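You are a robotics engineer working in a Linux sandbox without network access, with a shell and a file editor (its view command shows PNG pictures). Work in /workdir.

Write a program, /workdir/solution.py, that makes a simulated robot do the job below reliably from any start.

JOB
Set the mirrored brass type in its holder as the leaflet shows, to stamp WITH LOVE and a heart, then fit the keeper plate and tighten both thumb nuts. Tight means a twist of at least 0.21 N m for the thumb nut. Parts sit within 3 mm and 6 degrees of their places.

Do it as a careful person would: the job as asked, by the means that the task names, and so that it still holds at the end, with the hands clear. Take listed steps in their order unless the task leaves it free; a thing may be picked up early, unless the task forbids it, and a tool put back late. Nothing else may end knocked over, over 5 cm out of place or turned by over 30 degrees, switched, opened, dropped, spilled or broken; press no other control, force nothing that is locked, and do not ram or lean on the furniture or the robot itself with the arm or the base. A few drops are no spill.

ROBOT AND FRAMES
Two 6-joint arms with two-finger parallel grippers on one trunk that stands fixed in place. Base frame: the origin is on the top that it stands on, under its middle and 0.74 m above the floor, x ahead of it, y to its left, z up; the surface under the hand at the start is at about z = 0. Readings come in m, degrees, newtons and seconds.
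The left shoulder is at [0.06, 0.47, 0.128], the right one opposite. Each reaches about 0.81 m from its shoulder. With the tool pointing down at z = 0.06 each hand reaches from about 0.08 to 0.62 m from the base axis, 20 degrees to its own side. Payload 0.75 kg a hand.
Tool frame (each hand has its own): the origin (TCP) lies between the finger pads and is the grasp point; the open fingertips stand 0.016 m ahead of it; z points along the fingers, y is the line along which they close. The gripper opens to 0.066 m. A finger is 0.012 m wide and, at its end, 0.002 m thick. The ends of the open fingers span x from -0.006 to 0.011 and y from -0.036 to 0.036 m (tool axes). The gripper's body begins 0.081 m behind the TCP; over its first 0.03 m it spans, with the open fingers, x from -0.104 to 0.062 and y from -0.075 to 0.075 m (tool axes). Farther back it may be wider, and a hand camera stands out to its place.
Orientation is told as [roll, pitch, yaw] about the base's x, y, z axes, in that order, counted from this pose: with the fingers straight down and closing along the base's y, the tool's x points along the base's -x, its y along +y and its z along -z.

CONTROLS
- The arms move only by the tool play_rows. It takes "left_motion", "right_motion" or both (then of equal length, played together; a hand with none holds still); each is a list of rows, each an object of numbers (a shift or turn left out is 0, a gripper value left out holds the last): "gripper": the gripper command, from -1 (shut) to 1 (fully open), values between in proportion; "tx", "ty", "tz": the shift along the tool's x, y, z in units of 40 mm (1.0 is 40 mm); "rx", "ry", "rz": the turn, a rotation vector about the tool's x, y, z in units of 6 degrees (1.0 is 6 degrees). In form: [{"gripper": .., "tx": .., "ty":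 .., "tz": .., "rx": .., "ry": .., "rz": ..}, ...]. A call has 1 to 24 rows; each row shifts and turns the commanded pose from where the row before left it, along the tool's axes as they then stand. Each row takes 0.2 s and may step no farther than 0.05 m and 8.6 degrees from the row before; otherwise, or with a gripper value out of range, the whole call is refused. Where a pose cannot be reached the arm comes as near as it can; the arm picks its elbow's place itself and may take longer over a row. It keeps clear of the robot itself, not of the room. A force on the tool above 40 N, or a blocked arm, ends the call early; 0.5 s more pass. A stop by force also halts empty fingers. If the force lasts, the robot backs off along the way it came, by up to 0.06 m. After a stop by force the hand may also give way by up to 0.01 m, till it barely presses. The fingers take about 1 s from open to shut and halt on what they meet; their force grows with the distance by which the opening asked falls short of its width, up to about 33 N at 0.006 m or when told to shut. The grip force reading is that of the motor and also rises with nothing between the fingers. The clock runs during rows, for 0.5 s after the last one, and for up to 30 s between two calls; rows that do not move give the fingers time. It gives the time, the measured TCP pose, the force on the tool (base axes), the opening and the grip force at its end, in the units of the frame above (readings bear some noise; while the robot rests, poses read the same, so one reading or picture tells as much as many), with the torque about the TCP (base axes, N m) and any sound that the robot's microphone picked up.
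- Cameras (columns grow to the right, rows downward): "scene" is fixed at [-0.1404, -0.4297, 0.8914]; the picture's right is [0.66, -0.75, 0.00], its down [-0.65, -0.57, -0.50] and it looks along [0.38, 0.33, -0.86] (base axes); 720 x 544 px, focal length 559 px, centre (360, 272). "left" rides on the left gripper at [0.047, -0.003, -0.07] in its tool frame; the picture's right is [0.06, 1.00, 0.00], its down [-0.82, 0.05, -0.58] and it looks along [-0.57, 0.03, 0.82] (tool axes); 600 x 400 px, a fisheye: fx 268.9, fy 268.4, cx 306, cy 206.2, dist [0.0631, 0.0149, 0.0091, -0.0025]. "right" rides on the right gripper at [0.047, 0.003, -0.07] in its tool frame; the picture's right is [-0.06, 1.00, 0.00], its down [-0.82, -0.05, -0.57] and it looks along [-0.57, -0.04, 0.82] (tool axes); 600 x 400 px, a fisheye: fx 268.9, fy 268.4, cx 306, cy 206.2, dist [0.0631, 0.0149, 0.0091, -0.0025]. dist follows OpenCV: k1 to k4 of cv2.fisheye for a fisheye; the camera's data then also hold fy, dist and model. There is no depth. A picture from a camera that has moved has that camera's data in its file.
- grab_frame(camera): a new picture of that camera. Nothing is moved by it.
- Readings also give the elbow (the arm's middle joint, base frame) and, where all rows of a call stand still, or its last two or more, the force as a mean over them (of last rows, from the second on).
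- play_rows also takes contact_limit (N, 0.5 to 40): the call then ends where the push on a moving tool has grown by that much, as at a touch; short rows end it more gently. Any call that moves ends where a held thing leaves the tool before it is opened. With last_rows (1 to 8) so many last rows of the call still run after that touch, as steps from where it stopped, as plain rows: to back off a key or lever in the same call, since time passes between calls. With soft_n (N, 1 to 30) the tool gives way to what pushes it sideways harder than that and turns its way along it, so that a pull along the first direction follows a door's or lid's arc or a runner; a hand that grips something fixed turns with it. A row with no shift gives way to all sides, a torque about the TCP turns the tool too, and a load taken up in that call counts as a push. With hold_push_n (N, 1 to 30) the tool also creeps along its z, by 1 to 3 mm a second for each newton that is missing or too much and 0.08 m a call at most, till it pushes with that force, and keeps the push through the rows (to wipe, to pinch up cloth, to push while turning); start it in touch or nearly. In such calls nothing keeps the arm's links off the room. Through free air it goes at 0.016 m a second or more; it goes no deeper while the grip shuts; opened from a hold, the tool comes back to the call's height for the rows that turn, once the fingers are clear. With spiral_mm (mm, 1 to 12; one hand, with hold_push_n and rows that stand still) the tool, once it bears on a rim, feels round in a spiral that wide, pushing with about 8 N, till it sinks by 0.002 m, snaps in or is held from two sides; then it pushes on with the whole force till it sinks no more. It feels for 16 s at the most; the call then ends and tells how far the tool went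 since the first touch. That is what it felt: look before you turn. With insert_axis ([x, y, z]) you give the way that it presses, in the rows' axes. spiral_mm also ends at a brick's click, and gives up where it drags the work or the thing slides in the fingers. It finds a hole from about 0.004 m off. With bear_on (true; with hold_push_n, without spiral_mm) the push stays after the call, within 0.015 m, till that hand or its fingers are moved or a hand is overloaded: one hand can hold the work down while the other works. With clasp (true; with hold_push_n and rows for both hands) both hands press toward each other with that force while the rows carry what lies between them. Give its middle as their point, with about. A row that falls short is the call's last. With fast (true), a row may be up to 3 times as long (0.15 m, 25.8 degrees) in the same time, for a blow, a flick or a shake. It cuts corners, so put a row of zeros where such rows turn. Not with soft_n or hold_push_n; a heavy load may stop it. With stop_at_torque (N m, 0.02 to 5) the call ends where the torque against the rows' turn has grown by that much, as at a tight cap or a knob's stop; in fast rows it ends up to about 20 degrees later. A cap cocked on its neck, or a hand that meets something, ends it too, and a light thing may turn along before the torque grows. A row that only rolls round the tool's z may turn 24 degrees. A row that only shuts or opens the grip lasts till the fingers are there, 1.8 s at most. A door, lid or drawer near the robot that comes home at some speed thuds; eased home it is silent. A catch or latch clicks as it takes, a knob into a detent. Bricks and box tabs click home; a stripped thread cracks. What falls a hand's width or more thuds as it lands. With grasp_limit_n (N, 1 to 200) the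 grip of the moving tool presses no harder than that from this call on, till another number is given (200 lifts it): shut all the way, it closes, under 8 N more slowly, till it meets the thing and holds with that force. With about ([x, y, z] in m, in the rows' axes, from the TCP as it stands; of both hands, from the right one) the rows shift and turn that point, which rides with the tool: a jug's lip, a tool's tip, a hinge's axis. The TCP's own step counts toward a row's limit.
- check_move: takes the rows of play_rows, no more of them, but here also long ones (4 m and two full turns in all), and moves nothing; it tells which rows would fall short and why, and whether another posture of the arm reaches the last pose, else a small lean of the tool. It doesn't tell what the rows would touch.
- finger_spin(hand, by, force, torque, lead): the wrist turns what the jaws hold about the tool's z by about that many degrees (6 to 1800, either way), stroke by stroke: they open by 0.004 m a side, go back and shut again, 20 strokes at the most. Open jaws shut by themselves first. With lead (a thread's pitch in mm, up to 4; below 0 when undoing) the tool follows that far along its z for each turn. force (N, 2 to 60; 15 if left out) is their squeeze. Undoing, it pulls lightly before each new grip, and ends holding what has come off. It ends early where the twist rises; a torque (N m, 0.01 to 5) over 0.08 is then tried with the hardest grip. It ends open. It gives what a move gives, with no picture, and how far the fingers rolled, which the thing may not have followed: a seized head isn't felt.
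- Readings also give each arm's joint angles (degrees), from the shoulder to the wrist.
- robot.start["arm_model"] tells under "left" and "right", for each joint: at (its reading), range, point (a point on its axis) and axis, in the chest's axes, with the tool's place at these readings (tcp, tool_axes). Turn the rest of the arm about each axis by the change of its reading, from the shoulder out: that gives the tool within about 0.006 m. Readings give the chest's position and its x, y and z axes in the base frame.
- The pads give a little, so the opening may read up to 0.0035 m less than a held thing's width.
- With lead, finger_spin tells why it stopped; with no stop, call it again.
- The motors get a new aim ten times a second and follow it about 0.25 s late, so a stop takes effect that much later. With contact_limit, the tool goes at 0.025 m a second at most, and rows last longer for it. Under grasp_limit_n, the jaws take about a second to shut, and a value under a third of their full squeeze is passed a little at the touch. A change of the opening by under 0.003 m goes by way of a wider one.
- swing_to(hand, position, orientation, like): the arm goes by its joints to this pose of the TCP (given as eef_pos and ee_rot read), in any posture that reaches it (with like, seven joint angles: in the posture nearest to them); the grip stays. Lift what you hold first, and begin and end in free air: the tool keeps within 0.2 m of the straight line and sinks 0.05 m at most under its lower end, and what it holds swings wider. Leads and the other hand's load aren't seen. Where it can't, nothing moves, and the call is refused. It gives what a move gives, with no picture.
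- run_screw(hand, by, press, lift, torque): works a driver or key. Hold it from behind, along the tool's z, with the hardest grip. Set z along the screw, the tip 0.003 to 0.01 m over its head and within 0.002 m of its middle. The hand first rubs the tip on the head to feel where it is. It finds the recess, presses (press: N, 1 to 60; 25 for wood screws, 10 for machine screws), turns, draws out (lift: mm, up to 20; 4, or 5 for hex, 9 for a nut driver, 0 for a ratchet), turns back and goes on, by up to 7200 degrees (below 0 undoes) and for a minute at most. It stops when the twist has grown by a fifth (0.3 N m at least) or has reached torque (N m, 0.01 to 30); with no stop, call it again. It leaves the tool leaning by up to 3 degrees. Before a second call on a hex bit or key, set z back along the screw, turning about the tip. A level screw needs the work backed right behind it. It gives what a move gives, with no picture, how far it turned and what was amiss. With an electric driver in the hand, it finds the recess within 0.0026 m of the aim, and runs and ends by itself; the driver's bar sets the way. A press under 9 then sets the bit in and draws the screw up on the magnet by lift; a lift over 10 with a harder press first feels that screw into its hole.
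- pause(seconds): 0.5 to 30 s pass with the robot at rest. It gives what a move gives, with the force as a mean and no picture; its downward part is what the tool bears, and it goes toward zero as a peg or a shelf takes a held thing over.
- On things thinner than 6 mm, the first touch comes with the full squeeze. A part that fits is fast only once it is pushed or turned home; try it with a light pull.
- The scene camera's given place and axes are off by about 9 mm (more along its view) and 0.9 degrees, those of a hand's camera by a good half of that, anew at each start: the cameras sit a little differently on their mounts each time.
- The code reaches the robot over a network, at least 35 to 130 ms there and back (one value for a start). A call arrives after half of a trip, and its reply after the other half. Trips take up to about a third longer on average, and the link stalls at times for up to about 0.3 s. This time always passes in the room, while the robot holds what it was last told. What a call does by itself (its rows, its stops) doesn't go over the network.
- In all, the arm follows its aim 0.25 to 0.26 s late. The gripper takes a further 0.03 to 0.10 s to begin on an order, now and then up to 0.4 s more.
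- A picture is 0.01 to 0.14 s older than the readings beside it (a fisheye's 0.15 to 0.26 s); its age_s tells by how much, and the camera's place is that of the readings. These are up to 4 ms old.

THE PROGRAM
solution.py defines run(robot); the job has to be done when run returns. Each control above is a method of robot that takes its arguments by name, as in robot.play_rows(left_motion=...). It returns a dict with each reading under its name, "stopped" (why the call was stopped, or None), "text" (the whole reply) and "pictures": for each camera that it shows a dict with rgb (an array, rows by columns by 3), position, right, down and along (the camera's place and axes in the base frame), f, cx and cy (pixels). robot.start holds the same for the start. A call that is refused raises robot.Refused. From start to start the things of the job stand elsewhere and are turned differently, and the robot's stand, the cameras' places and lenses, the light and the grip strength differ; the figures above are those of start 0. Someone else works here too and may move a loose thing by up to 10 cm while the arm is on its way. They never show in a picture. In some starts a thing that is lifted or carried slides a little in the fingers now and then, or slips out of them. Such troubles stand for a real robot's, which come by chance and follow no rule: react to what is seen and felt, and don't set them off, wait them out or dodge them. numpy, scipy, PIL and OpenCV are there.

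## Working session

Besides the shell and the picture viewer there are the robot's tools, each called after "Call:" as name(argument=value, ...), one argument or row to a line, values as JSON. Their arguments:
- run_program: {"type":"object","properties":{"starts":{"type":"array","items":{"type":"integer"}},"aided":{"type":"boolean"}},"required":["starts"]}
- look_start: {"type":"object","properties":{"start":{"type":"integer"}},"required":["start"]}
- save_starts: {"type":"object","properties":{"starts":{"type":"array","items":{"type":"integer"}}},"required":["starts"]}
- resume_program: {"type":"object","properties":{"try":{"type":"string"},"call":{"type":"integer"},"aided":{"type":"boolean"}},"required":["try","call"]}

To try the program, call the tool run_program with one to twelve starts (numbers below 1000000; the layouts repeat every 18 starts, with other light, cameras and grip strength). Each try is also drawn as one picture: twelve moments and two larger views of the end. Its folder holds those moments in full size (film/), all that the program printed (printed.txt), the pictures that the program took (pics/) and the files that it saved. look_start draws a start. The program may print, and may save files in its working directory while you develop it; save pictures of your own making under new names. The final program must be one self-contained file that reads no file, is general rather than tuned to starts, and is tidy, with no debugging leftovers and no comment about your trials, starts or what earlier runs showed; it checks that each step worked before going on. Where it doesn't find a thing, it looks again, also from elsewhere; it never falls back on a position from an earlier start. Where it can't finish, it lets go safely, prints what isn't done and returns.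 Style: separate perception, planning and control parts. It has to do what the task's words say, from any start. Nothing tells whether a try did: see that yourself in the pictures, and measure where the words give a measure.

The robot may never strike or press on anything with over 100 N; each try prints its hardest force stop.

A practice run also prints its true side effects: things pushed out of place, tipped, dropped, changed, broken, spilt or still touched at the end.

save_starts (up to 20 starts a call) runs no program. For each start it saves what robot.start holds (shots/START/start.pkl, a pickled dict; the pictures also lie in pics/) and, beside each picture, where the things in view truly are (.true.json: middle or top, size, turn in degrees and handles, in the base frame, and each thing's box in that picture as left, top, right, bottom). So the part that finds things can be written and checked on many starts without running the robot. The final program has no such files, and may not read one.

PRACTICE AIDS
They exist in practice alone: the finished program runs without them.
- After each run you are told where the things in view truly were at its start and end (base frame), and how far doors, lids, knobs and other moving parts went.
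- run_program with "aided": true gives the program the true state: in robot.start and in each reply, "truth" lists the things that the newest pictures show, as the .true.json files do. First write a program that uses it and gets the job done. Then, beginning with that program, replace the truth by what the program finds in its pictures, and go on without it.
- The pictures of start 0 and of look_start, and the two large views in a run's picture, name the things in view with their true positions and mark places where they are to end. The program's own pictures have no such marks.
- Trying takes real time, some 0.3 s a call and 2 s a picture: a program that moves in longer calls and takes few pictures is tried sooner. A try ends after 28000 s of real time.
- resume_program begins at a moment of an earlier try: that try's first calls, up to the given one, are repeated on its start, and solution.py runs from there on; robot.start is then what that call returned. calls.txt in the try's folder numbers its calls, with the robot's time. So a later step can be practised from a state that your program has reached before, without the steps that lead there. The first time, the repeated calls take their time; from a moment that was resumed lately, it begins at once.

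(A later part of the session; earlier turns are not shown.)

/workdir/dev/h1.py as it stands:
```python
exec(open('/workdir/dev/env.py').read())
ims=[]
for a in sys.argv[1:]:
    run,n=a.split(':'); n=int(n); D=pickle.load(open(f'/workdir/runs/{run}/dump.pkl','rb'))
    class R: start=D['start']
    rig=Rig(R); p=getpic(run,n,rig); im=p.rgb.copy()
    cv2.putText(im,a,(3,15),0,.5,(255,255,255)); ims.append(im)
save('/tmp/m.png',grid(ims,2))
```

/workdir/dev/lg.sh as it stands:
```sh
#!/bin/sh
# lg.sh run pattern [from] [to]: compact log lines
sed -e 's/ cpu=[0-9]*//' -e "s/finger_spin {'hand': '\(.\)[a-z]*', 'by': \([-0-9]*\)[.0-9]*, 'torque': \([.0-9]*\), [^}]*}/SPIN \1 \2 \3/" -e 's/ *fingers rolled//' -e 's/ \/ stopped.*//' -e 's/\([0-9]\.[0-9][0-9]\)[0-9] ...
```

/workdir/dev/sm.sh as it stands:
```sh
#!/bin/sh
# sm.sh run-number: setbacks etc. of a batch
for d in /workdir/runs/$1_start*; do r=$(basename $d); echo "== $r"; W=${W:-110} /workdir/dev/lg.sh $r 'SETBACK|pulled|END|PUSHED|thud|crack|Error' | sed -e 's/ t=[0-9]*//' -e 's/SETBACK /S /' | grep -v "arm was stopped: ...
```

```bash
cd /workdir; W=150 dev/lg.sh 029_start51 'keeper|SETBACK|strokes|stroke |pinch|pulled|holder|nut|STOP' | awk '/keeper 0/{f=1} f' | head -90
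```

```text
[447 t=730] keeper 0 1 -0.27 0.28
[460 t=751] holder [ 0.27 0. -0.01 0.01 -0.01 -0.09] 0.83 1.63 0
[460 t=751] holder [ 1.49 0.26 -0.06 0.01 -0. -0.04] 0.6 1.26 0
[464 t=759] approach nut nut True True [ 0.05 -0.25 0.09 -0.01 0.02 -5.3 ]
[466 t=762] pick nut left ease 1.00 open 43 lean 0 err [ 0.34 -0.73 -1.49 0.05 0.13 -0. ]
[468 t=765] SETBACK the nut has slipped out
[476 t=780] stock [('S', [355, 165, 23], 0), ('N', [300, 165, 23], 0), ('nut', [407, 178, 15], 0)]
[478 t=784] SETBACK the nut is not where it was
[486 t=799] stock [('S', [355, 166, 23], 0), ('N', [300, 165, 23], 0), ('nut', [410, 183, 15], 0)]
[488 t=803] SETBACK the nut is not where it was
[496 t=817] stock [('S', [355, 166, 23], 0), ('N', [300, 165, 23], 0), ('nut', [409, 180, 15], 0)]
[498 t=821] approach nut nut False True [0. 0. 0. 0. 0. 0.]
[500 t=824] pick nut left ease 1.00 open 43 lean 0 err [-0.9 -0.14 -0.78 -0.09 0.15 0.09]
[502 t=827] SETBACK the nut is not between the fingers
[511 t=843] stock [('S', [355, 166, 23], 0), ('N', [300, 165, 23], 0), ('nut', [407, 180, 15], 0)]
[513 t=847] approach nut nut False True [0. 0. 0. 0. 0. 0.]
[515 t=850] pick nut left ease 1.00 open 43 lean 0 err [-0.11 0.29 0.64 0.21 0.15 -0.05]
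[517 t=853] SETBACK the nut is not between the fingers
[526 t=870] stock [('S', [355, 166, 23], 0), ('N', [300, 164, 23], 0), ('nut', [405, 175, 14], 0)]
[528 t=874] approach nut nut False True [0. 0. 0. 0. 0. 0.]
[530 t=877] pick nut left ease 1.00 open 43 lean 0 err [ 2.04 0.67 -1.46 0.11 -0.1 0.07]
[534 t=883] holder [ 0.33 -3.41 0.01 -0. -0. 0.09] 0.88 PUSHED 1.56 0
[542 t=894] strokes left -120 105
[544 t=896] holder [-0.61 0.1 0.01 0. -0. -0.01] 0.88 1.39 0
[544 t=896] nut [0.21 0.19 0.06 0.17 0.19] [ 1.47 -0.5 0. ]
[548 t=903] pinch [ 0.78 7.59 -15.67] 0.1
[549 t=905] SETBACK the nut is not on its stud
[558 t=920] stock [('nut', [260, -28, 14], 0)]
[561 t=928] approach nut nut True True [-0.33 0.48 0.16 -0.02 -0. 3.66]
[563 t=931] pick nut right ease 1.00 open 43 lean 0 err [-0.25 0.1 -1.1 0.18 -0.08 0.01]
[567 t=937] holder [-1.02 -0. -0.07 -0. 0. -0.39] 0.52 0.84 0
[580 t=959] SETBACK the nut does not go onto the stud
[585 t=966] put nut [260.05 -27.49 8.02] [-1.37 0.57 0.28 0.16 0.02 0.05]
[589 t=971] approach nut nut True True [-1.54 0.38 -0.02 -0.01 0. -1.48]
[591 t=974] pick nut right ease 1.00 open 43 lean 0 err [-2.9 -2.11 -1.85 -0.13 -0.44 0.19]
[593 t=978] SETBACK the nut has slipped out
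[601 t=991] stock [('nut', [260, -27, 14], 0)]
[603 t=995] approach nut nut True True [-0.31 0.77 0.02 -0. -0.01 0.2 ]
[605 t=998] pick nut right ease 1.00 open 43 lean 0 err [-1.55 0.38 -1.84 -0.04 0.08 -0.17]
[609 t=1003] holder [-0.55 3.67 0.14 0.03 0. -0.23] 0.53 PUSHED 0.89 0
[617 t=1017] strokes left -120 105
[620 t=1025] holder [ 0.29 -2.47 0.14 0.03 -0.02 0.2 ] 0.96 PUSHED 1.5 0
[620 t=1025] nut [0.73 0.75 0.79 0.75 0.75] [-0.02 0.91 0.18]
[623 t=1028] pinch [-0.3 1.3 -1.15] 27.2
[624 t=1031] stroke False 225 0.05 27.2 5.4
[629 t=1037] pinch [0.04 1.18 0.52] 26.7
[630 t=1040] stroke False 223 0.02 25.1 4.8
[633 t=1045] pinch [-0.68 1.24 0.4 ] 24.8
[634 t=1048] stroke False 224 0.07 24.8 4.1
[637 t=1052] pinch [-0.57 0.94 -0.02] 25.2
[638 t=1056] stroke False 224 0.11 25.2 3.5
[641 t=1060] pinch [0.13 1.03 0.28] 25.1
[642 t=1063] stroke False 223 0.1 25.1 2.9
[645 t=1068] pinch [-0.04 0.9 0.55] 25.1
[646 t=1071] stroke False 224 0.05 25.1 2.3
[649 t=1075] pinch [-0. 1.03 -1.07] 25.2
[650 t=1078] stroke False 224 0.1 25.2 1.6
[653 t=1083] pinch [ 0.06 0.95 -1.5 ] 25.0
[654 t=1086] stroke False 224 0.07 25.0 1.0
[659 t=1092] pinch [-0.3 1.19 -0.14] 24.9
[662 t=1106] stroke False 224 0.11 24.9 0.4
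[666 t=1111] pinch [-0.24 1.12 -0.16] 25.1
[668 t=1122] play_rows {'stop_at_torque': 0.1} STOP stopped in row 20 (left hand): the torque grew by the amount asked; the commanded pose is now the 
[668 t=1122] stroke True 169 -0.14 25.1 -0.1
[673 t=1128] holder [ 1.58 1.18 0.12 0.02 0. -0.02] 0.37 0.94 0
[673 t=1128] nut [0.88 0.85 0.85 0.85 0.88] [-1.57 1.03 0.13]
[675 t=1130] pinch [-0.08 0.03 1.36] 24.8
[678 t=1134] pulled [0.26 0.34 0.33] 24.79
[728 t=1203] survey [('S', [355, 166, 23], 0), ('N', [300, 164, 23], 0), ('A', [244, 193, 23], 0), ('nut', [219, -13, 14], 0)]
[730 t=1209] approach nut nut True True [-0.82 0.39 0.06 -0. 0. -5.32]
[732 t=1212] pick nut right ease 1.00 open 43 lean 0 err [-2.33 0.91 -3.06 -0.17 -0.38 -0.13]
[737 t=1219] holder [-0.11 0.69 0.04 -0.02 -0. -0.26] 0.69 1.18 0
[741 t=1225] strokes right -120 105
[743 t=1228] holder [-1.51 0.41 0.02 0.01 -0.01 -0.19] 0.77 1.31 0
[743 t=1228] nut [0.23 0.46 0.17 0.08 0.12] [ 3.57 0.12 -0.1 ]
[745 t=1231] pinch [0.3 0.13 0.62] 24.8
[746 t=1234] stroke False 224 0.06 24.8 5.4
[750 t=1240] pinch [0.53 0.05 0.19] 25.0
[751 t=1243] stroke False 225 0.0 25.0 4.8
[755 t=1248] pinch [-0.55 0.67 -0.3 ] 24.9
[756 t=1251] stroke False 224 0.05 24.9 4.1
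[761 t=1258] pinch [-1.27 0.01 0.08] 25.0
[762 t=1261] stroke False 224 0.1 24.4 3.5
[766 t=1266] pinch [-1.67 -0.27 -0.14] 25.1
[767 t=1269] stroke False 223 0.01 25.1 2.9
[771 t=1274] pinch [1.14 0.45 0.1 ] 24.9
[772 t=1278] stroke False 226 -0.02 24.9 2.3
[777 t=1284] pinch [-0.07 0.48 0.5 ] 25.0
[778 t=1287] stroke False 225 0.05 25.0 1.6
[782 t=1292] pinch [ 0.32 -0.47 0.45] 24.8
```

```bash
cd /workdir; W=150 dev/lg.sh 029_start51 'SETBACK|strokes|stroke |pinch|pulled|holder|nut|STOP' 782 900 | head -70; python3 dev/h1.py 029_start51:464 029_start51:478 029_start51:498 029_start51:534 029_start51:544 029_start51:567
```

```text
[782 t=1292] pinch [ 0.32 -0.47 0.45] 24.8
[783 t=1296] stroke False 224 -0.01 24.8 1.0
[788 t=1302] pinch [ 0.31 -0.58 -0.35] 25.1
[791 t=1318] stroke False 224 0.11 25.1 0.4
[795 t=1324] pinch [-0.96 -0.84 0.12] 24.9
[798 t=1340] stroke False 223 0.05 24.9 -0.2
[802 t=1346] pinch [-0.69 0.07 -0.27] 25.3
[805 t=1364] stroke False 225 0.02 25.3 -0.9
[809 t=1369] pinch [-0.05 -0.19 0.34] 25.5
[812 t=1385] stroke False 224 0.04 25.5 -1.5
[816 t=1391] pinch [0.01 0.49 0.27] 24.8
[819 t=1407] stroke False 226 0.02 24.8 -2.1
[820 t=1408] SETBACK the nut does not get tight
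[820 t=1408] strokes right -120 105
[823 t=1414] holder [-0.44 0.49 0.01 0. -0.02 -0.18] 0.78 1.34 0
[823 t=1414] nut [0.4 0.81 0.44 0.38 0.48] [ 1.97 -0.23 -0.17]
[825 t=1417] pinch [1.64 0.12 0.92] 25.2
[828 t=1434] stroke False 224 0.04 25.2 -2.7
[833 t=1440] pinch [ 1.21 -0.97 -0.18] 25.0
[836 t=1454] stroke False 224 0.07 25.0 -3.4
[841 t=1460] pinch [ 1.21 -0.49 -0.61] 24.9
[844 t=1477] stroke False 224 0.09 24.9 -4.0
[849 t=1483] pinch [ 1.61 -0.37 -0.7 ] 25.2
[852 t=1499] stroke False 225 -0.01 25.2 -4.6
[853 t=1500] SETBACK the nut does not get tight
[853 t=1500] strokes right -120 105
[856 t=1505] holder [-0.66 0.82 -0. 0.01 -0.02 -0.12] 0.77 1.3 0
[856 t=1505] nut [0.42 0.77 0.17 0.46 0.42] [ 2.2 -0.33 -0.12]
[858 t=1508] pinch [0.88 0.36 1.58] 25.0
[861 t=1524] stroke False 224 0.01 25.0 -5.2
[865 t=1530] pinch [ 0.03 0.17 -0.64] 24.9
[868 t=1545] stroke False 224 0.01 24.9 -5.8
[872 t=1551] pinch [-0.83 -0.27 -0.27] 24.9
[875 t=1568] stroke False 224 0.1 24.9 -6.5
[879 t=1573] pinch [ 1.49 -0.64 -0.95] 24.9
[882 t=1588] stroke False 225 0.04 24.9 -7.1
[883 t=1589] SETBACK the nut does not get tight
[883 t=1589] strokes right -120 105
[886 t=1595] holder [-0.31 0.87 -0.01 0.01 -0.02 -0.07] 0.83 1.36 0
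[886 t=1595] nut [0.44 0.83 0.35 0.44 0.46] [ 2.35 0.08 -0.11]
[888 t=1598] pinch [0.01 0.62 1.14] 24.9
[891 t=1616] stroke False 224 0.05 24.9 -7.7
[896 t=1622] pinch [ 1.37 -0.49 -0.28] 25.2
[899 t=1637] stroke False 226 0.03 25.2 -8.3
```

View /tmp/m.png

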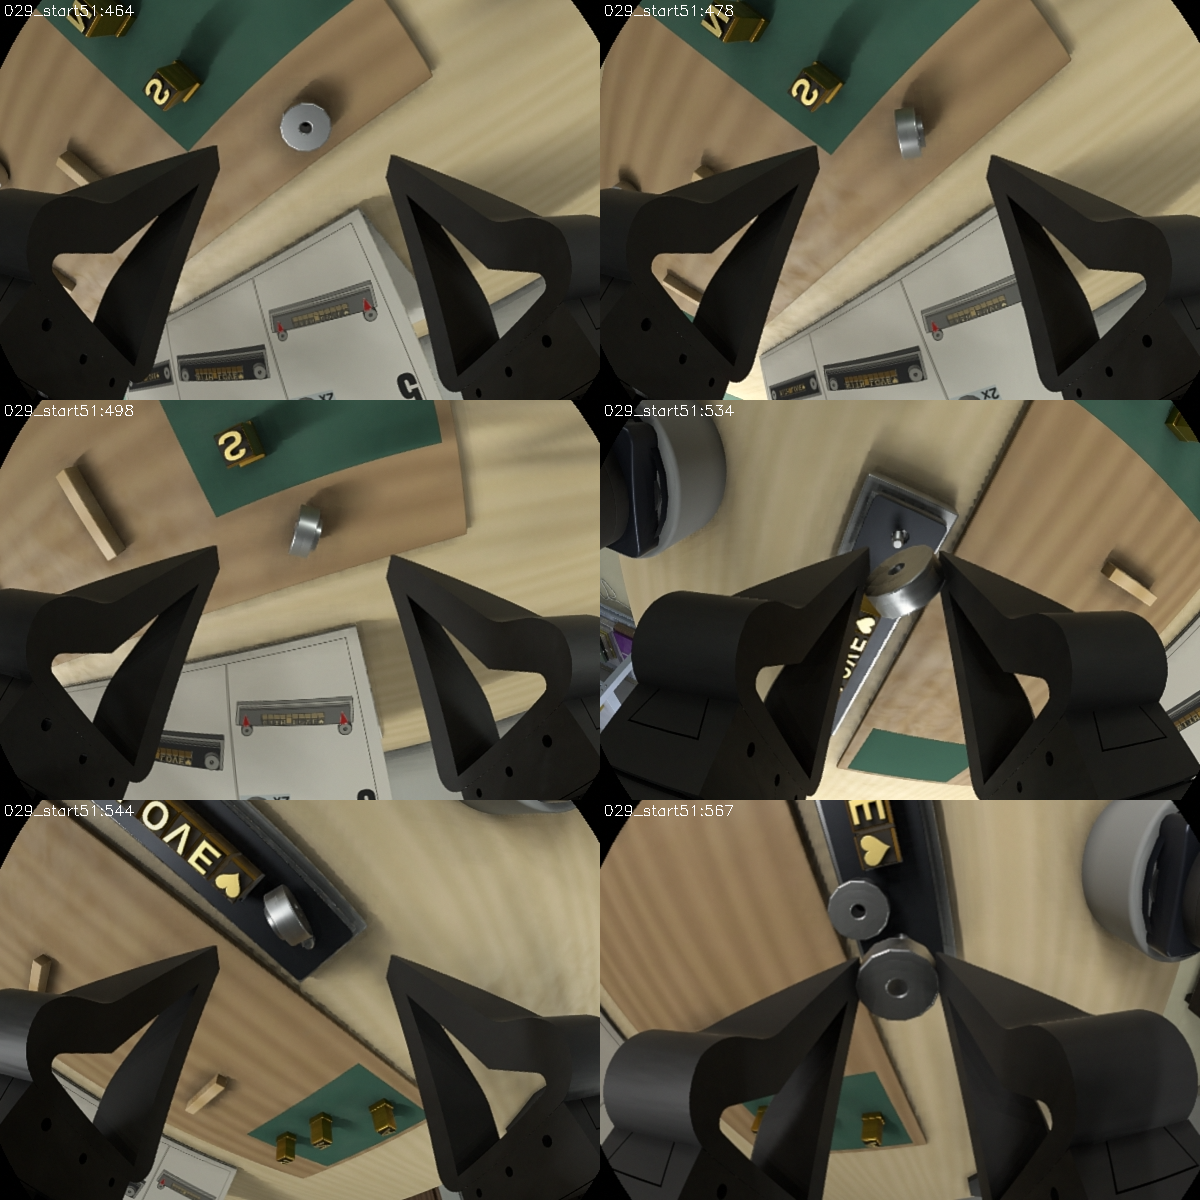

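```bash
cd /workdir; cat src/b_models.py | sed -n 1,227p
```

```text
# ======================================================================================
# Models of the things
# ======================================================================================

GLYPH_TOP = 34 * MM  # height of a letter's face over the underside of its block
CORNERS = np.array(list(itertools.product((False, True), repeat=3)))


def box(half_x, half_y, bottom, top, x=0.0, y=0.0):
    """Lower and upper corner of a box whose measures are given in millimetres."""
    return np.array([[x - half_x, y - half_y, bottom], [x + half_x, y + half_y, top]]) * MM


def frame_boxes(half_x, half_y, inner_x, inner_y, bottom, top):
    """Four boxes round a rectangular opening."""
    sides = [box((half_x - inner_x) / 2, half_y, bottom, top, x=s * (half_x + inner_x) / 2)
             for s in (-1, 1)]
    ends = [box(inner_x, (half_y - inner_y) / 2, bottom, top, y=s * (half_y + inner_y) / 2)
            for s in (-1, 1)]
    return sides + ends


def box_distance(points, boxes):
    """Distance of each point from each box (the last axis); negative inside."""
    points = np.asarray(points)[..., None, :]
    beyond = np.maximum(boxes[:, 0] - points, points - boxes[:, 1])
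    return length(np.maximum(beyond, 0)) + np.minimum(beyond.max(-1), 0)


WOOD = np.array([186.0, 170.0, 136.0])  # the colour of the table


def warmth(colours):
    """High on wood and brass, low on steel and on the black keeper."""
    return (colours[..., 0] - colours[..., 2]) / (colours.sum(-1) + 30)


def redness(colours):
    """High on wood, low on the green mats."""
    return (colours[..., 0] - colours[..., 1]) / (colours.sum(-1) + 30)


def colourfulness(colours):
    """High on wood, brass and the mats, low on steel and on the black keeper."""
    return np.maximum(warmth(colours), -0.02 - redness(colours))


def yellowness(colours):
    """Zero on the table, and far higher on brass than on anything else."""
    return np.log((0.3 * colours[..., 0] + 0.7 * colours[..., 1] + 12) / (colours[..., 2] + 12)) - 0.235


def brightness(colours):
    return np.log(colours.mean(-1) + 30)


class Shape:
    """A thing made of boxes, with points along its edges.

    The cue is a measure of colour that rises where a ray leaves the thing's outline. Sides of
    steel mirror the table, so that only the edges of upper faces serve for a fine fit. A black
    top does not count as part of the outline.
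    """

    def __init__(self, boxes, spacing, cue, mirrors=True, black_top=False):
        self.boxes, self.cue, self.mirrors, self.black_top = np.array(boxes), cue, mirrors, black_top
        self.height = self.boxes[:, 1, 2].max()
        self.solid = self.boxes.copy()
        self.solid[-1, 1, 2] = GLYPH_TOP if black_top else self.solid[-1, 1, 2]
        points, tangents, upper = [], [], []
        for corners in self.boxes:
            for axis, first, second in itertools.product(range(3), (0, 1), (0, 1)):
                size = corners[1, axis] - corners[0, axis]
                count = round(size / np.broadcast_to(spacing, 3)[axis])
                share = np.empty((count, 3))
                share[:, axis] = (np.arange(count) + 0.5) / max(count, 1)
                share[:, (axis + 1) % 3], share[:, (axis + 2) % 3] = first, second
                points.append(corners[0] + share * (corners[1] - corners[0]))
                tangents.append(np.tile(np.eye(3)[axis], (count, 1)))
                upper.append(share[:, 2] == 1)
        self.points, self.tangents = np.vstack(points), np.vstack(tangents)
        self.upper = np.concatenate(upper)

    def corners(self, grow=0.0):
        """The eight corners of each box; every second one is an upper corner."""
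        return np.where(CORNERS, self.boxes[:, 1:] + grow, self.boxes[:, :1] - grow)

    def cast(self, origin, rays):
        """Distance at which each ray meets the thing (inf if never) and the face that it meets.

        A face is told by its axis, or by 3 if it is the black top.
        """
        spans = (self.boxes - origin) / (rays[:, None, None] + 1e-12)
        entries = np.minimum(spans[:, :, 0], spans[:, :, 1])
        enter, leave = entries.max(-1), np.maximum(spans[:, :, 0], spans[:, :, 1]).min(-1)
        enter = np.where((enter < leave) & (enter > 0), enter, np.inf)
        index, first = np.arange(len(rays)), enter.argmin(1)
        far, face = enter[index, first], entries[index, first].argmax(-1)
        if self.black_top:
            face[(face == 2) & (first == len(self.boxes) - 1) & (rays[:, 2] < 0)] = 3
        return far, face

    def outline(self, picture, where, fine):
        """The edges to be seen: points, pixels, outward normals and which are on the outline."""
        view = inverse(picture.camera) @ where
        eye = inverse(view)[:3, 3]
        pixels = picture.lens.project(apply(view, self.points))
        along = picture.lens.project(apply(view, self.points + 1e-4 * self.tangents)) - pixels
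        keep = np.flatnonzero(picture.shows(pixels) & (length(along) > 0.02)
                              & (self.upper | (not (fine and self.mirrors))))
        offsets = self.points[keep] - eye
        keep = keep[self.cast(eye, unit(offsets))[0] > length(offsets) - 2e-4]
        pixels, normals = pixels[keep], unit(along[keep])[:, ::-1] * [-1, 1]
        (far_a, face_a), (far_b, face_b) = (
            self.cast(eye, picture.lens.rays(pixels + s * normals) @ view[:3, :3]) for s in (1, -1))
        hit_a, hit_b = np.isfinite(far_a) & (face_a < 3), np.isfinite(far_b) & (face_b < 3)
        normals[hit_a & ~hit_b] *= -1
        jump = np.abs(np.where(hit_a, far_a, 0) - np.where(hit_b, far_b, 0)) > 4 * MM
        edge = (hit_a ^ hit_b) | (hit_a & hit_b & ((face_a != face_b) | jump))
        return self.points[keep][edge], pixels[edge], normals[edge], (hit_a ^ hit_b)[edge]


# The board, the keeper and the holder have their length along y and their underside at z = 0.
BOARD = box(120, 310, 0, 8)
MATS = Shape([box(82.5, 67.5, 8.29, 8.3, x=-22.5, y=s * 232.5) for s in (-1, 1)], 8 * MM, redness)
KEEPER = Shape(frame_boxes(21, 127.6, 9, 73, 0, 5), 6 * MM, colourfulness)
HOLDER = Shape([box(27.7, 134.8, 0, 13.3)] + frame_boxes(22, 128.1, 11.8, 73.4, 13.3, 21.7), 8 * MM, warmth)
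# To find the holder again, without and with the keeper on it, its short ends are given more weight.
OPEN_HOLDER, CLOSED_HOLDER = (Shape([*HOLDER.boxes, *keeper], np.array([2.5, 8, 8]) * MM, warmth)
                              for keeper in ([], frame_boxes(21, 127.6, 9, 73, 21.7, 27)))
RESTS = [box(33, 6, 8, 20, x=20, y=s * 88) for s in (-1, 1)]
STUDS = [box(3, 3, 22, 38, y=s * 112) for s in (-1, 1)]
HOLDER_HEIGHTS, KEEPER_HEIGHTS = (8 * MM, 3 * MM), (20 * MM, 7 * MM)  # at which they may lie
SLOT_HALF, WINDOW_HALF, STUD_OFFSET = 73 * MM, 9 * MM, 112 * MM
SLOT_FLOOR, RAIL_TOP, KEEPER_TOP, STUD_TOP = 14 * MM, 22 * MM, 27 * MM, 38 * MM
# The leaflet stands on its lower edge, which runs along y, and leans away from the robot.
LEAFLET = Shape([box(0.1, 210, 0, 297)], 10 * MM, warmth, mirrors=False)
LEAFLET_LEAN = pose(rot_y(27 * DEG))

# A block has its axes like the holder's when it is set; it is a foot with a narrower shank.
FOOT_HALF, SHANK_HALF, BLOCK_HALF, FOOT_TOP = 10 * MM, 8 * MM, 7 * MM, 7 * MM
LETTER, BLANK = (Shape([box(9.85, 6.88, 0, 7.2), box(7.85, 6.88, 7.2, top)], 2 * MM,
                       lambda colours: -0.15 * yellowness(colours), False, top > 30)
                 for top in (30.7, 25.7))
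ROW = ["W", "I", "T", "H", "blank", "L", "O", "V", "E", "heart"]  # from right to left
SYMMETRIC = {"I", "H", "O", "S", "N", "blank"}
PITCH = 14.3 * MM
NUT = Shape([box(14, 6, 0, 13), box(6, 14, 0, 13), box(10.5, 10.5, 0, 13)], 5 * MM, colourfulness)
NUT_RADIUS, NUT_BORE = 13.7 * MM, 3.7 * MM
THREAD, THREAD_LENGTH = 1 * MM, 6 * MM  # the pitch, and how high over the keeper a nut takes the thread


def arc(x, y, half_x, half_y, first, last):
    angles = np.linspace(first, last, 16) * DEG
    return list(zip(x + half_x * np.cos(angles), y + half_y * np.sin(angles)))


# The middle lines of the letters as they print, in millimetres.
STROKES = {
    "W": [[(-4.9, 6), (-2.7, -6), (0, 5.5), (2.7, -6), (4.9, 6)]],
    "I": [[(0, -6), (0, 6)]],
    "T": [[(0, -6), (0, 5)], [(-4.2, 5.2), (4.2, 5.2)]],
    "H": [[(-3.9, -6), (-3.9, 6)], [(3.9, -6), (3.9, 6)], [(-3.9, 0.1), (3.9, 0.1)]],
    "L": [[(-3.3, 6), (-3.3, -5.2), (3.6, -5.2)]],
    "O": [arc(0, 0, 4.6, 5.1, 0, 180) + arc(0, 0, 4.6, 5.1, 180, 360)],
    "V": [[(-4.4, 6), (0, -6), (4.4, 6)]],
    "E": [[(3.8, 5.2), (-3.7, 5.2), (-3.7, -5.2), (4, -5.2)], [(-3.7, 0.1), (3.2, 0.1)]],
    "heart": [[(0, -3.7)] + arc(2.8, 2.2, 2.1, 2.0, -45, 170) + arc(-2.8, 2.2, 2.1, 2.0, 10, 225)],
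    "S": [arc(0, 2.6, 3.5, 2.5, 20, 255) + arc(0, -2.5, 3.9, 2.6, 80, -165)],
    "N": [[(-4, -6), (-4, 6), (-3.4, 6), (3.4, -6), (4, -6), (4, 6)]],
    "A": [[(-4.6, -6), (0, 6), (4.6, -6)], [(-3, -2), (3, -2)]],
}


class Glyph:
    """A mirrored letter on its block: a small picture of it, and points along its rim."""

    CELL = 0.4 * MM

    def __init__(self, name):
        fine = np.zeros((164, 164), np.uint8)
        lines = [np.round(np.array(line) * 10 + 81.5).astype(np.int32) for line in STROKES[name]]
        cv2.polylines(fine, lines, False, 1, 24)
        if name == "heart":
            cv2.fillPoly(fine, lines, 1)
        fine[:22] = fine[-22:] = 0
        soft = cv2.GaussianBlur(fine.astype(np.float32), None, 5)
        self.image = cv2.resize(soft, (41, 41), interpolation=cv2.INTER_AREA)[4:-4, 4:-4]
        rim = np.vstack(cv2.findContours(fine, cv2.RETR_LIST, cv2.CHAIN_APPROX_NONE)[0])[::12, 0, ::-1]
        slope = np.stack(np.gradient(soft), -1)[rim[:, 0], rim[:, 1]]
        self.points = np.column_stack([(rim - 81.5) * 0.1 * MM, np.full(len(rim), GLYPH_TOP)])
        self.normals = np.column_stack([-unit(slope), np.zeros(len(rim))])


GLYPHS = {name: Glyph(name) for name in STROKES}

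# Straight edges of a finger in the tool frame; y counts outward from the finger's tip.
FINGER_EDGES = np.array([[(-21.8, 5.6, -40), (-1.4, 0, 16)], [(-1.4, 0, 16), (8.4, 0, 16)],
                         [(8.4, 1.9, 16), (15.6, 17.5, -20)]]) * MM
FINGER_COVER = np.array([(-37, 9, -80), (-2.4, -1, 17), (9.5, -1, 17), (9.5, 3, 17), (18, 19, -18),
                         (21, 21, -27), (21, 45, -31), (14, 70, -65)]) * MM


def finger_points():
    """Points on the skin of a finger; y counts outward from its tip."""
    points = []
    for z in 16, 12.5, 9, 5, 0, -6, -13, -20, -27, -32, -42, -55:
        back = 16 - z
        far, near = -1.4 - 0.364 * back, min(8.4 + 0.2 * back, 20)
        inner, outer = 0.1 * back, np.interp(back, (0, 36, 43, 48), (1.9, 17.5, 22, 42))
        points += [(x, y, z) for x in np.linspace(far, near, 4) for y in (inner, outer)]
        points += [(x, y, z) for x in (far, near) for y in np.linspace(inner, outer, 4)[1:3] if back > 10]
    return np.array(points) * MM


FINGER = finger_points()
# Balls (middle and radius) that hold the two cameras, the rail and the motor of the gripper.
PALM = np.array([(x, y, z, 12) for x, z in ((53, -72), (53, -95), (35, -72)) for y in (-10, 10)]
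                + [(x, y, z, 15) for x, z in ((-92, -103), (-92, -125), (-65, -100)) for y in (-12, 12)]
                + [(0, y, -98, 22) for y in (-60, -30, 0, 30, 60)]
                + [(0, 0, z, 42) for z in (-130, -165, -200)]) * MM
POST_FOOT = [box(50, 28, 0, 50), box(28, 50, 0, 50), box(38, 38, 0, 100)]
POST, POST_LEAN = [box(26, 26, 0, 700)], pose(rot_y(-16 * DEG), (0, 0, 0.08))
ARM_FOOT = [box(102, 45, 0, 22), box(45, 102, 0, 22), box(78, 78, 0, 22), box(62, 62, 0, 150),
            box(60, 60, 0, 80, x=-140)]
```

```bash
cd /workdir; cat src/e_things.py; python3 dev/h1.py 029_start51:620 029_start51:730 029_start51:737 029_start51:743 029_start51:823 029_start51:673
```

```text
# ======================================================================================
# Perception: blocks, nuts and the leaflet
# ======================================================================================

ON_TABLE = stiffness([6 * MM] * 2, 0.1 * MM, [0.1 * DEG] * 2, 10 * DEG)
LOOSELY = stiffness([5 * MM] * 2, 1.5 * MM, [6 * DEG] * 3)


class Thing:
    """A movable thing. A block's name is None till its letter has been read."""

    def __init__(self, shape, where, name=None):
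        self.shape, self.pose, self.name = shape, where, name
        self.views = []  # pictures that show it where it now is
        self.sure = False  # whether it has been told from close by
        self.confirmed = False  # whether a search has just found it where a single look had missed it

    @property
    def middle(self):
        return apply(self.pose, (0, 0, self.shape.height / 2))

    @property
    def standing(self):
        return tilt_of(self.pose[:3, 2]) < (7 if self.shape is NUT else 20) * DEG


def trust_about(where, trust, frame=None):
    """Carries an information matrix from a frame (by default the world's axes) to a thing."""
    change = adjoint(pose(where[:3, :3]) if frame is None else inverse(frame) @ where)
    return change.T @ trust @ change


def rest_poses(shape):
    """Poses in which a block rests with its middle over the origin.

    It may stand, stand on its head, lie flat or lie on its edge.
    """
    lean = math.atan2(FOOT_HALF - SHANK_HALF, shape.height - FOOT_TOP)
    poses = []
    for turn in np.eye(3), rot_x(180 * DEG), rot_z(90 * DEG) @ rot_x(90 * DEG), rot_y(90 * DEG + lean):
        middle, corners = turn[:, 2] * shape.height / 2, shape.corners() @ turn.T
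        poses.append(pose(turn, (-middle[0], -middle[1], -corners[..., 2].min())))
    return poses


def brass_vote(colours):
    """From -1 to 1; glare tells nothing."""
    vote = np.clip((yellowness(colours) - 0.36) / 0.14, -1, 1)
    return np.where(colours[..., 1] > 248, np.maximum(vote, 0), vote)


class Patch:
    """A square cut from a picture round a point, with cells of a fixed size at that point."""

    CELL = 1.2 * MM

    def __init__(self, picture, centre, half):
        self.picture, self.size = picture, 2 * round(half / self.CELL) + 1
        self.scale = picture.lens.focal[0] * self.CELL / length(centre - picture.camera[:3, 3])
        self.corner = picture.project(centre) - self.scale * (self.size // 2)
        self.indices = np.stack(np.meshgrid(*[np.arange(self.size)] * 2), -1)

    def cells(self, points):
        return (self.picture.project(points) - self.corner) / self.scale

    def draw(self, guesses, grow):
        """The silhouette of each guess (shape, pose): 1 on brass and 2 on a black top."""
        canvases = np.zeros((len(guesses), self.size, self.size), np.uint8)
        boxes = {shape: shape.corners(grow) for shape in (LETTER, BLANK)}
        corners = self.cells(np.array([apply(where, boxes[shape]) for shape, where in guesses]))
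        corners = np.round(corners * 16).astype(np.int32)
        for canvas, (foot, shank), (shape, where) in zip(canvases, corners, guesses):
            for group in foot, shank:
                cv2.fillConvexPoly(canvas, cv2.convexHull(group), 1, shift=4)
            if shape.black_top and (self.picture.camera[:3, 3] - where[:3, 3]) @ where[:3, 2] > shape.height:
                cv2.fillConvexPoly(canvas, shank[[1, 3, 7, 5]], 2, shift=4)
        return canvases

    def votes(self, others):
        """Votes for brass and for a letter's face; where other blocks are, nothing is told."""
        pixels = self.corner + self.scale * self.indices
        colours = self.picture.sample(pixels)
        yellow, light = yellowness(colours), colours.mean(-1)
        dark = np.minimum((0.5 - light / self.picture.light) / 0.12, (0.65 - yellow) / 0.15)
        dark = np.minimum(dark, -green_vote(colours))
        pale = np.minimum((0.2 - np.abs(yellow - 0.35)) / 0.06, 0.6)
        shown = self.picture.shows(pixels)
        if others:
            shown &= ~self.draw([(other.shape, other.pose) for other in others], 0.3 * MM).any(0)
        return [np.float32(vote * shown) for vote in (brass_vote(colours), np.clip(np.maximum(dark, pale), -1, 1))]


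def cover_scores(picture, guesses, offsets, others):
    """How well each guess (shape, pose), shifted by each offset, covers a block in the picture.

    The score is the area in square millimetres that agrees, less the area that does not and
    less the brass just outside the silhouette. A black top counts only along with brass.
    """
    centre = np.mean([apply(where, (0, 0, shape.height / 2)) for shape, where in guesses], 0)
    inner, outer = Patch(picture, centre, 26 * MM), Patch(picture, centre, 48 * MM)
    brass, face = outer.votes(others)
    places = inner.indices.reshape(-1, 2) + (outer.cells(centre + offsets) - inner.size // 2)[:, None]
    brass, face = (cv2.remap(v, places.astype(np.float32), None, cv2.INTER_LINEAR) for v in (brass, face))
    drawn = inner.draw(guesses, -0.5 * MM)
    ring = np.array([cv2.dilate(d, np.ones((5, 5), np.uint8)) for d in drawn]) * (drawn == 0) > 0
    body, top, beyond = (mask.reshape(len(guesses), -1).astype(np.float32) @ votes.T for mask, votes in
                         ((drawn == 1, brass), (drawn == 2, face), (ring, np.maximum(brass, 0))))
    return (body + np.minimum(top, 3 * np.maximum(body, 0)) - 1.5 * beyond) * (Patch.CELL / MM) ** 2


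def best_views(pictures, point, count):
    """The nearest pictures that show the surroundings of a point, from as many sides as may be."""
    around = point + np.vstack([np.eye(3), -np.eye(3)]) * 12 * MM
    views = [p for p in pictures if p.shows(p.project(around)).sum() >= 5]
    chosen = []
    while views and len(chosen) < count:
        def merit(picture):
            ray = picture.camera[:3, 3] - point
            alike = max((unit(ray) @ unit(c.camera[:3, 3] - point) for c in chosen), default=0)
            return length(ray) * (1 + max(alike, 0) ** 8)
        chosen.append(min(views, key=merit))
        views.remove(chosen[-1])
    return chosen


def mark_rim(picture, points, normals, where, reach, cue):
    """Seeks a flat rim that is given by points and their outward normals."""
    pixels = picture.project(apply(where, points))
    along = picture.project(apply(where, points + 1e-4 * cross(UP, normals))) - pixels
    keep = picture.shows(pixels) & ((picture.camera[:3, 3] - where[:3, 3]) @ where[:3, 2] > 0)
    return Marks(picture, points[keep], pixels[keep], unit(along[keep])[:, ::-1] * [-1, 1], reach, cue)


def mark_glyph(picture, name, where, reach):
    return mark_rim(picture, GLYPHS[name].points, GLYPHS[name].normals, where, reach,
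                    lambda colours: -0.1 * brightness(colours))


def fit_glyph(pictures, block):
    """Moves a standing block onto its letter alone; gives the share of the rim that fits."""
    block.pose, share = fit_edges(lambda where, reach: [mark_glyph(p, block.name, where, reach) for p in pictures],
                                  block.pose, (2.5, 2), trust_about(block.pose, ON_TABLE))
    return share


def fit_block(pictures, block, reaches, trust):
    """Moves a block onto its edges and its letter; gives the share of the edges that fit."""
    def mark(where, reach):
        marks = []
        for picture in pictures:
            points, pixels, normals, outer = block.shape.outline(picture, where, True)
            facing = unit(picture.camera[:3, 3] - block.middle) @ where[:3, 2]
            if block.name in GLYPHS and reach <= 3 and facing > 0.6:
                outer &= points[:, 2] < block.shape.height - 0.1 * MM
                marks.append(mark_glyph(picture, block.name, where, reach))
            marks.append(Marks(picture, points[outer], pixels[outer], normals[outer], reach, block.shape.cue))
        return marks

    block.pose, share = fit_edges(mark, block.pose, reaches, trust)
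    return share


def read_letter(pictures, where, quarters=(0, 1, 2, 3), names=GLYPHS):
    """Likeness of a block's face to each letter, and the block's pose if it were that letter."""
    steps = np.arange(-20, 21) * Glyph.CELL
    face = np.stack(np.broadcast_arrays(steps[:, None], steps[None], GLYPH_TOP), -1)
    best = {name: (-1.0, where) for name in names}
    for quarter, nudge in itertools.product(quarters, (-7, 0, 7)):
        turned = where @ pose(rot_z((90 * quarter + nudge) * DEG))
        scores, total = dict.fromkeys(names, 0), 0
        for picture in pictures:
            ray = apply(inverse(turned), picture.camera[:3, 3]) - face[20, 20]
            # Only the part of the letter's plane behind which the black plate is seen counts.
            middle = 16 + np.clip(ray[:2] / ray[2], -1, 1) * (GLYPH_TOP - LETTER.height) / Glyph.CELL
            (top, left), (bottom, right) = np.clip(np.round([middle - (15, 14), middle + (16, 15)]), 0, 33).astype(int)
            light = picture.sample(picture.project(apply(turned, face[top:bottom + 8, left:right + 8]))).mean(-1)
            weight = (unit(ray)[2] / length(ray)) ** 3
            total += weight
            for name in names:
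                scores[name] += weight * cv2.matchTemplate(light, GLYPHS[name].image[top:bottom, left:right],
                                                           cv2.TM_CCOEFF_NORMED)
        for name in names:
            if scores[name].max() / total > best[name][0]:
                offset = (np.array(np.unravel_index(scores[name].argmax(), (9, 9))) - 4) * Glyph.CELL
                best[name] = float(scores[name].max() / total), turned @ shift(*offset, 0)
    return best


def alike(first, second):
    """Whether two poses of a block are nearly the same, but for half a turn about its length."""
    step = inverse(first) @ second
    return length(step[:3, 3]) < 8 * MM and step[2, 2] > 0.9 and abs(step[0, 0]) > 0.9


def search_block(pictures, seed, ground, others):
    """The block that best explains the brass round a seed, and the mean area that it explains."""
    views = best_views(pictures, seed, 5)
    if not views:
        return None, 0.0
    others = [other for other in others if length(other.middle - seed) < 90 * MM]
    places = ground_grid((-12 * MM, 13 * MM), (-12 * MM, 13 * MM), 0, 2 * MM).reshape(-1, 3) + seed
    places[:, 2] = ground(places)
    origin = places[len(places) // 2]
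    guesses = [(shape, pose(rot_z(yaw * DEG), origin) @ rest)
               for shape in (LETTER, BLANK) for kind, rest in enumerate(rest_poses(shape))
               for yaw in range(0, 360 if kind > 1 else 180, 15)]
    scores = sum(cover_scores(view, guesses, places - origin, others) for view in views)
    best, found, shares = scores.max(1), [], []
    for index in np.argsort(-best):
        shape, where = guesses[index]
        if len(found) == 5 or found and best[index] < 0.7 * best.max():
            break
        where = shift(*places[scores[index].argmax()] - origin) @ where
        if not any(b.shape is shape and alike(b.pose, where) for b in found):
            found.append(Thing(shape, where))
            shares.append(fit_block(views, found[-1], (5, 2.5), trust_about(where, ON_TABLE)))
    fitted = [(block.shape, block.pose) for block in found]
    areas = np.mean([cover_scores(view, fitted, np.zeros((1, 3)), others) for view in views], 0)[:, 0]
    choice = np.argmax(areas * (np.array(shares) + 0.5) * [1 - 0.15 * (b.pose[2, 2] < -0.9) for b in found])
    found[choice].views = views
    return found[choice], float(areas[choice])


def find_blocks(pictures, area, ground, known):
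    """Finds the blocks in an area (ranges of x and y) that are not among the known ones."""
    grid = ground_grid(*area, 0, 4 * MM)
    grid[..., 2] = ground(grid) + 9 * MM
    votes, count = 0, 0
    for picture in pictures:
        pixels = picture.project(grid)
        shown = picture.shows(pixels)
        votes = votes + (brass_vote(picture.sample(pixels)) > 0) * shown
        count = count + shown
    votes = cv2.blur((votes / (count + 0.2)).astype(np.float32), (2, 2))
    seeds = list(grid[votes > 0.5][np.argsort(-votes[votes > 0.5])])
    blocks = []
    while seeds:
        seed = seeds.pop(0)
        if any(box_distance(apply(inverse(b.pose), seed), b.shape.boxes).min() < 6 * MM for b in known + blocks):
            continue
        block, size = search_block(pictures, seed, ground, known + blocks)
        if size > 60:
            blocks.append(block)
        seeds = [s for s in seeds if length(s - seed) > 10 * MM]
    return blocks


def fit_nut(pictures, nut, reaches, trust, cue=colourfulness):
    """Moves a nut onto the rim of its top and of its bore; gives the share of them that fits."""
    angles = np.arange(36) * 10 * DEG
    spokes = np.column_stack([np.cos(angles), np.sin(angles), np.zeros(36)])
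    top = NUT.height * UP

    def mark(where, reach):
        marks = [mark_rim(p, NUT_RADIUS * spokes + top, spokes, where, reach, cue) for p in pictures]
        if reach <= 4:
            marks += [mark_rim(p, NUT_BORE * spokes[::3] + top, spokes[::3], where, reach,
                               lambda colours: 0.1 * brightness(colours)) for p in pictures]
        return marks

    nut.pose, share = fit_edges(mark, nut.pose, reaches, trust)
    return share


def search_nut(pictures, seed, board, ground):
    """The nut round a seed, flat or leaning on the edge of the board, and the share that fits."""
    views = best_views(pictures, seed, 5)
    flat = shift(seed[0], seed[1], ground(seed))
    trials = [(flat, ON_TABLE)]
    beyond = np.abs(apply(inverse(board), seed)[:2]) - BOARD[1, :2]
    for axis in np.flatnonzero((-8 * MM < beyond) & (beyond < 24 * MM) & (beyond[::-1] < 10 * MM)):
        outward = board[:3, axis] * np.sign((seed - board[:3, 3]) @ board[:3, axis])
        for lean in 18 * DEG, 30 * DEG, 43 * DEG:
            turn = rotation(cross(UP, outward) * lean)
            top = [seed[0], seed[1], NUT_RADIUS * math.sin(lean) + NUT.height * math.cos(lean)]
            trials.append((pose(turn, top - NUT.height * turn[:, 2]), LOOSELY))
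    nuts = [Thing(NUT, where, "nut") for where, _ in trials]
    shares = [fit_nut(views, nut, (10, 6, 3.5, 2), trust_about(*trial)) for nut, trial in zip(nuts, trials)]
    shares[0] += 0.06
    nuts[np.argmax(shares)].views = views
    return nuts[np.argmax(shares)], max(shares)


def find_nuts(pictures, area, board, ground, taken):
    """What looks like a nut in an area, the likeliest first; taken(points) rules places out."""
    grid = ground_grid(*area, 0, 3 * MM)
    grid[..., 2] = np.maximum(ground(grid) + NUT.height, 15 * MM)
    radii = length(ground_grid((-21 * MM, 22 * MM), (-21 * MM, 22 * MM), 0, 3 * MM))
    disc, ring = radii < 11.5 * MM, (16 * MM < radii) & (radii < 22 * MM)
    scores = cv2.filter2D(vote_map(pictures, grid, grey_vote), -1, (disc / disc.sum() - ring / ring.sum()) / 2)
    scores[taken(grid - 6 * MM * UP)] = 0
    found = []
    while len(found) < 5 and scores.max() > 0.33:
        best = np.unravel_index(scores.argmax(), scores.shape)
        nut, share = search_nut(pictures, grid[best].astype(float), board, ground)
        found.append((scores[best] + share, nut))
        scores[length((grid - grid[best])[..., :2]) < 24 * MM] = 0
    return [nut for merit, nut in sorted(found, key=lambda pair: -pair[0]) if merit > 0.7]


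def find_leaflet(pictures, board):
    """The pose of the leaflet, which stands behind the board, or None."""
    x, y, _ = board[:3, 3]
    grid = ground_grid((x + 0.05, x + 0.36), (y - 0.42, y + 0.42), 0, 5 * MM)
    _, foot = match_footprint(vote_map(pictures, grid, grey_vote), grid, [box(12, 210, 0, 1, x=12)],
                              np.arange(-15, 16, 2.5) * DEG, (0.1, 0.24), 12 * MM)
    views = [p for p in pictures if p.camera[0, 2] > -0.75 and p.camera[0, 3] > x - 0.2]
    where = foot @ LEAFLET_LEAN
    trust = trust_about(where, stiffness([15 * MM] * 2, 0.5 * MM, 0.2 * DEG, [3 * DEG] * 2))
    where, share = fit_shape(views, LEAFLET, where, (20, 10, 5, 3), trust)
    return where if share > 0.3 else None
```

View /tmp/m.png

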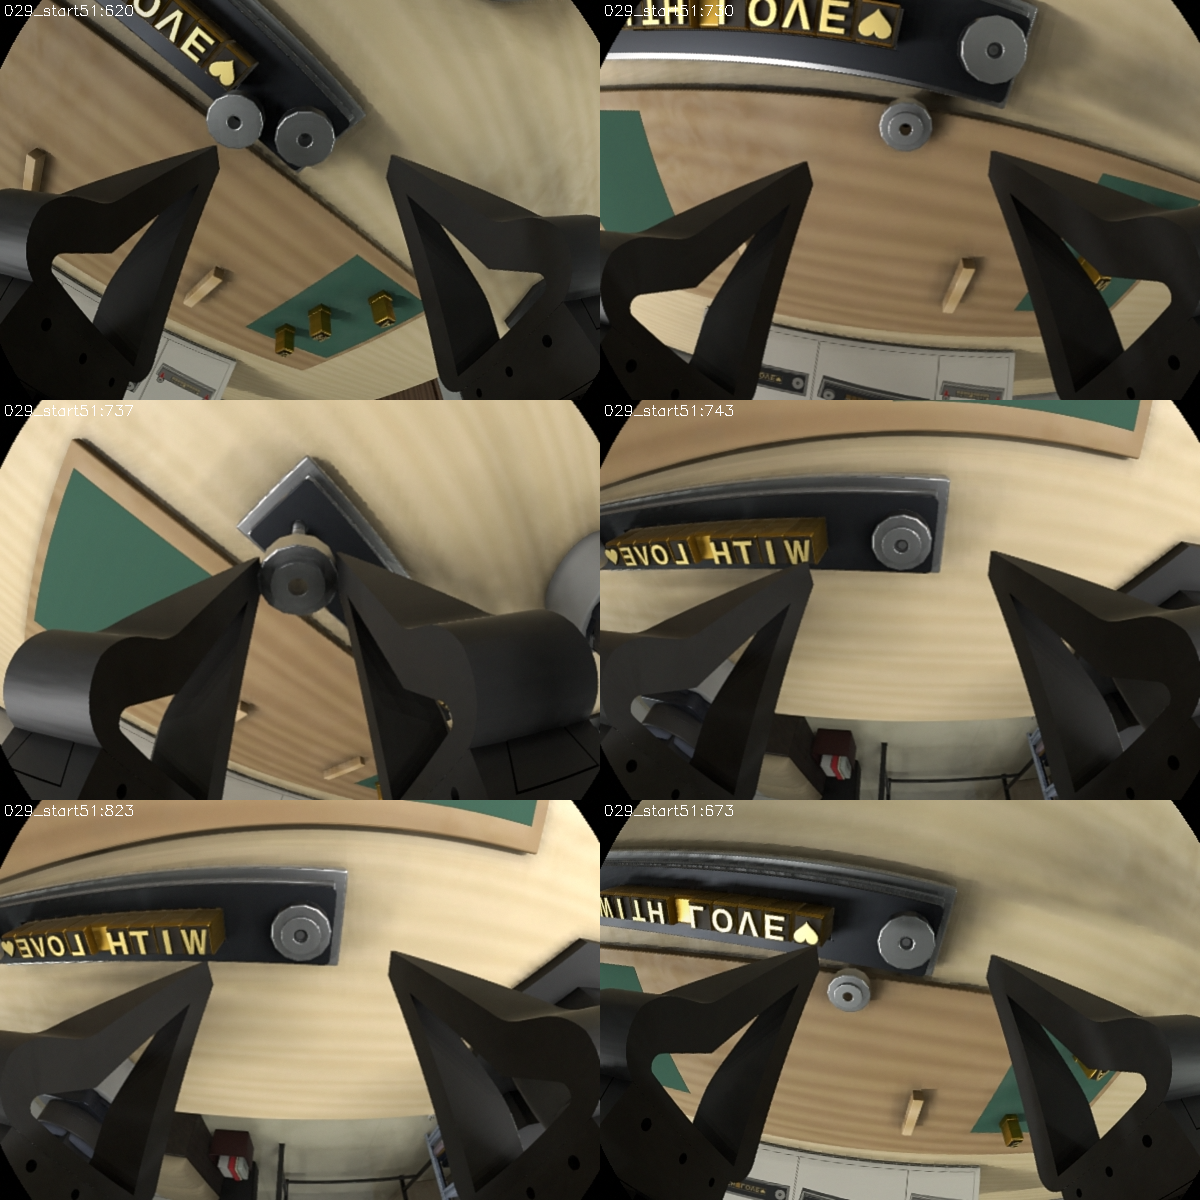

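```bash
cd /workdir; H=22 W=100 dev/sm.sh 029 | grep -v "PUSHED" | awk '/start50|start51/{s=1;next} /^==/{s=0} !s'
```

```text
== 029_start45
[386] pulled [0.3 0.25 0.37] 25.2
[464] pulled [0.24 0.3 0.34] 24.9
[467] END []
== 029_start46
[151] S the right hand does not get down to the block
[332] S the keeper has slipped out
[470] S the nut has slipped out
[565] pulled [0.27 0.25 0.34 0.42] 25.3
[651] pulled [0.31 0.35] 24.9
[654] END []
== 029_start47
[402] pulled [0.17 0.14 0.02 0.05 0.01 0.1 0.18 0.18 0.21 0.29 0.29 0.3 ] 25.4
[482] pulled [0.2 0.3 0.31] 25.1
[485] END []
== 029_start48
[209] S the O has slipped out
[406] pulled [0.2 0.25 0.23 0.31 0.39] 25.2
[480] pulled [0.23 0.33 0.28 0.35] 25.4
[483] END []
== 029_start49
[381] pulled [0.25 0.27 0.3 0.25 0.42] 24.9
[386] S the nut is not where it was
[471] pulled [0.27 0.31 0.38] 25.0
[474] END []
== 029_start52
[233] S the O is not where it was
[459] pulled [0.27 0.3 0.31] 25.2
[478] S the holder is not where it was
[588] pulled [0.21 0.28 0.3 0.34] 25.4
[591] END []
== 029_start53
[49] S the W is not where it was
[227] S the heart is not where it was
[400] pulled [0.24 0.23 0.36 0.44] 25.1
[484] pulled [0.26 0.27 0.32 0.34] 26.2
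[487] END []
== 029_start55
[86] S the T has slipped out
[370] pulled [0.27 0.27 0.32 0.38] 25.1
[466] pulled [0.17 0.21 0.25 0.24 0.36 0.35] 25.3
[469] END []
== 029_start57
[136] S the left hand does not get down to the block
[192] S the L has slipped out
[433] pulled [0.25 0.26 0.29 0.36] 25.4
[517] pulled [0.27 0.32 0.36] 25.1
[520] END []
== 029_start61
[405] pulled [0.24 0.3 0.32] 25.2
[499] pulled [0.23 0.25 0.34 0.42] 25.2
[502] END []
```

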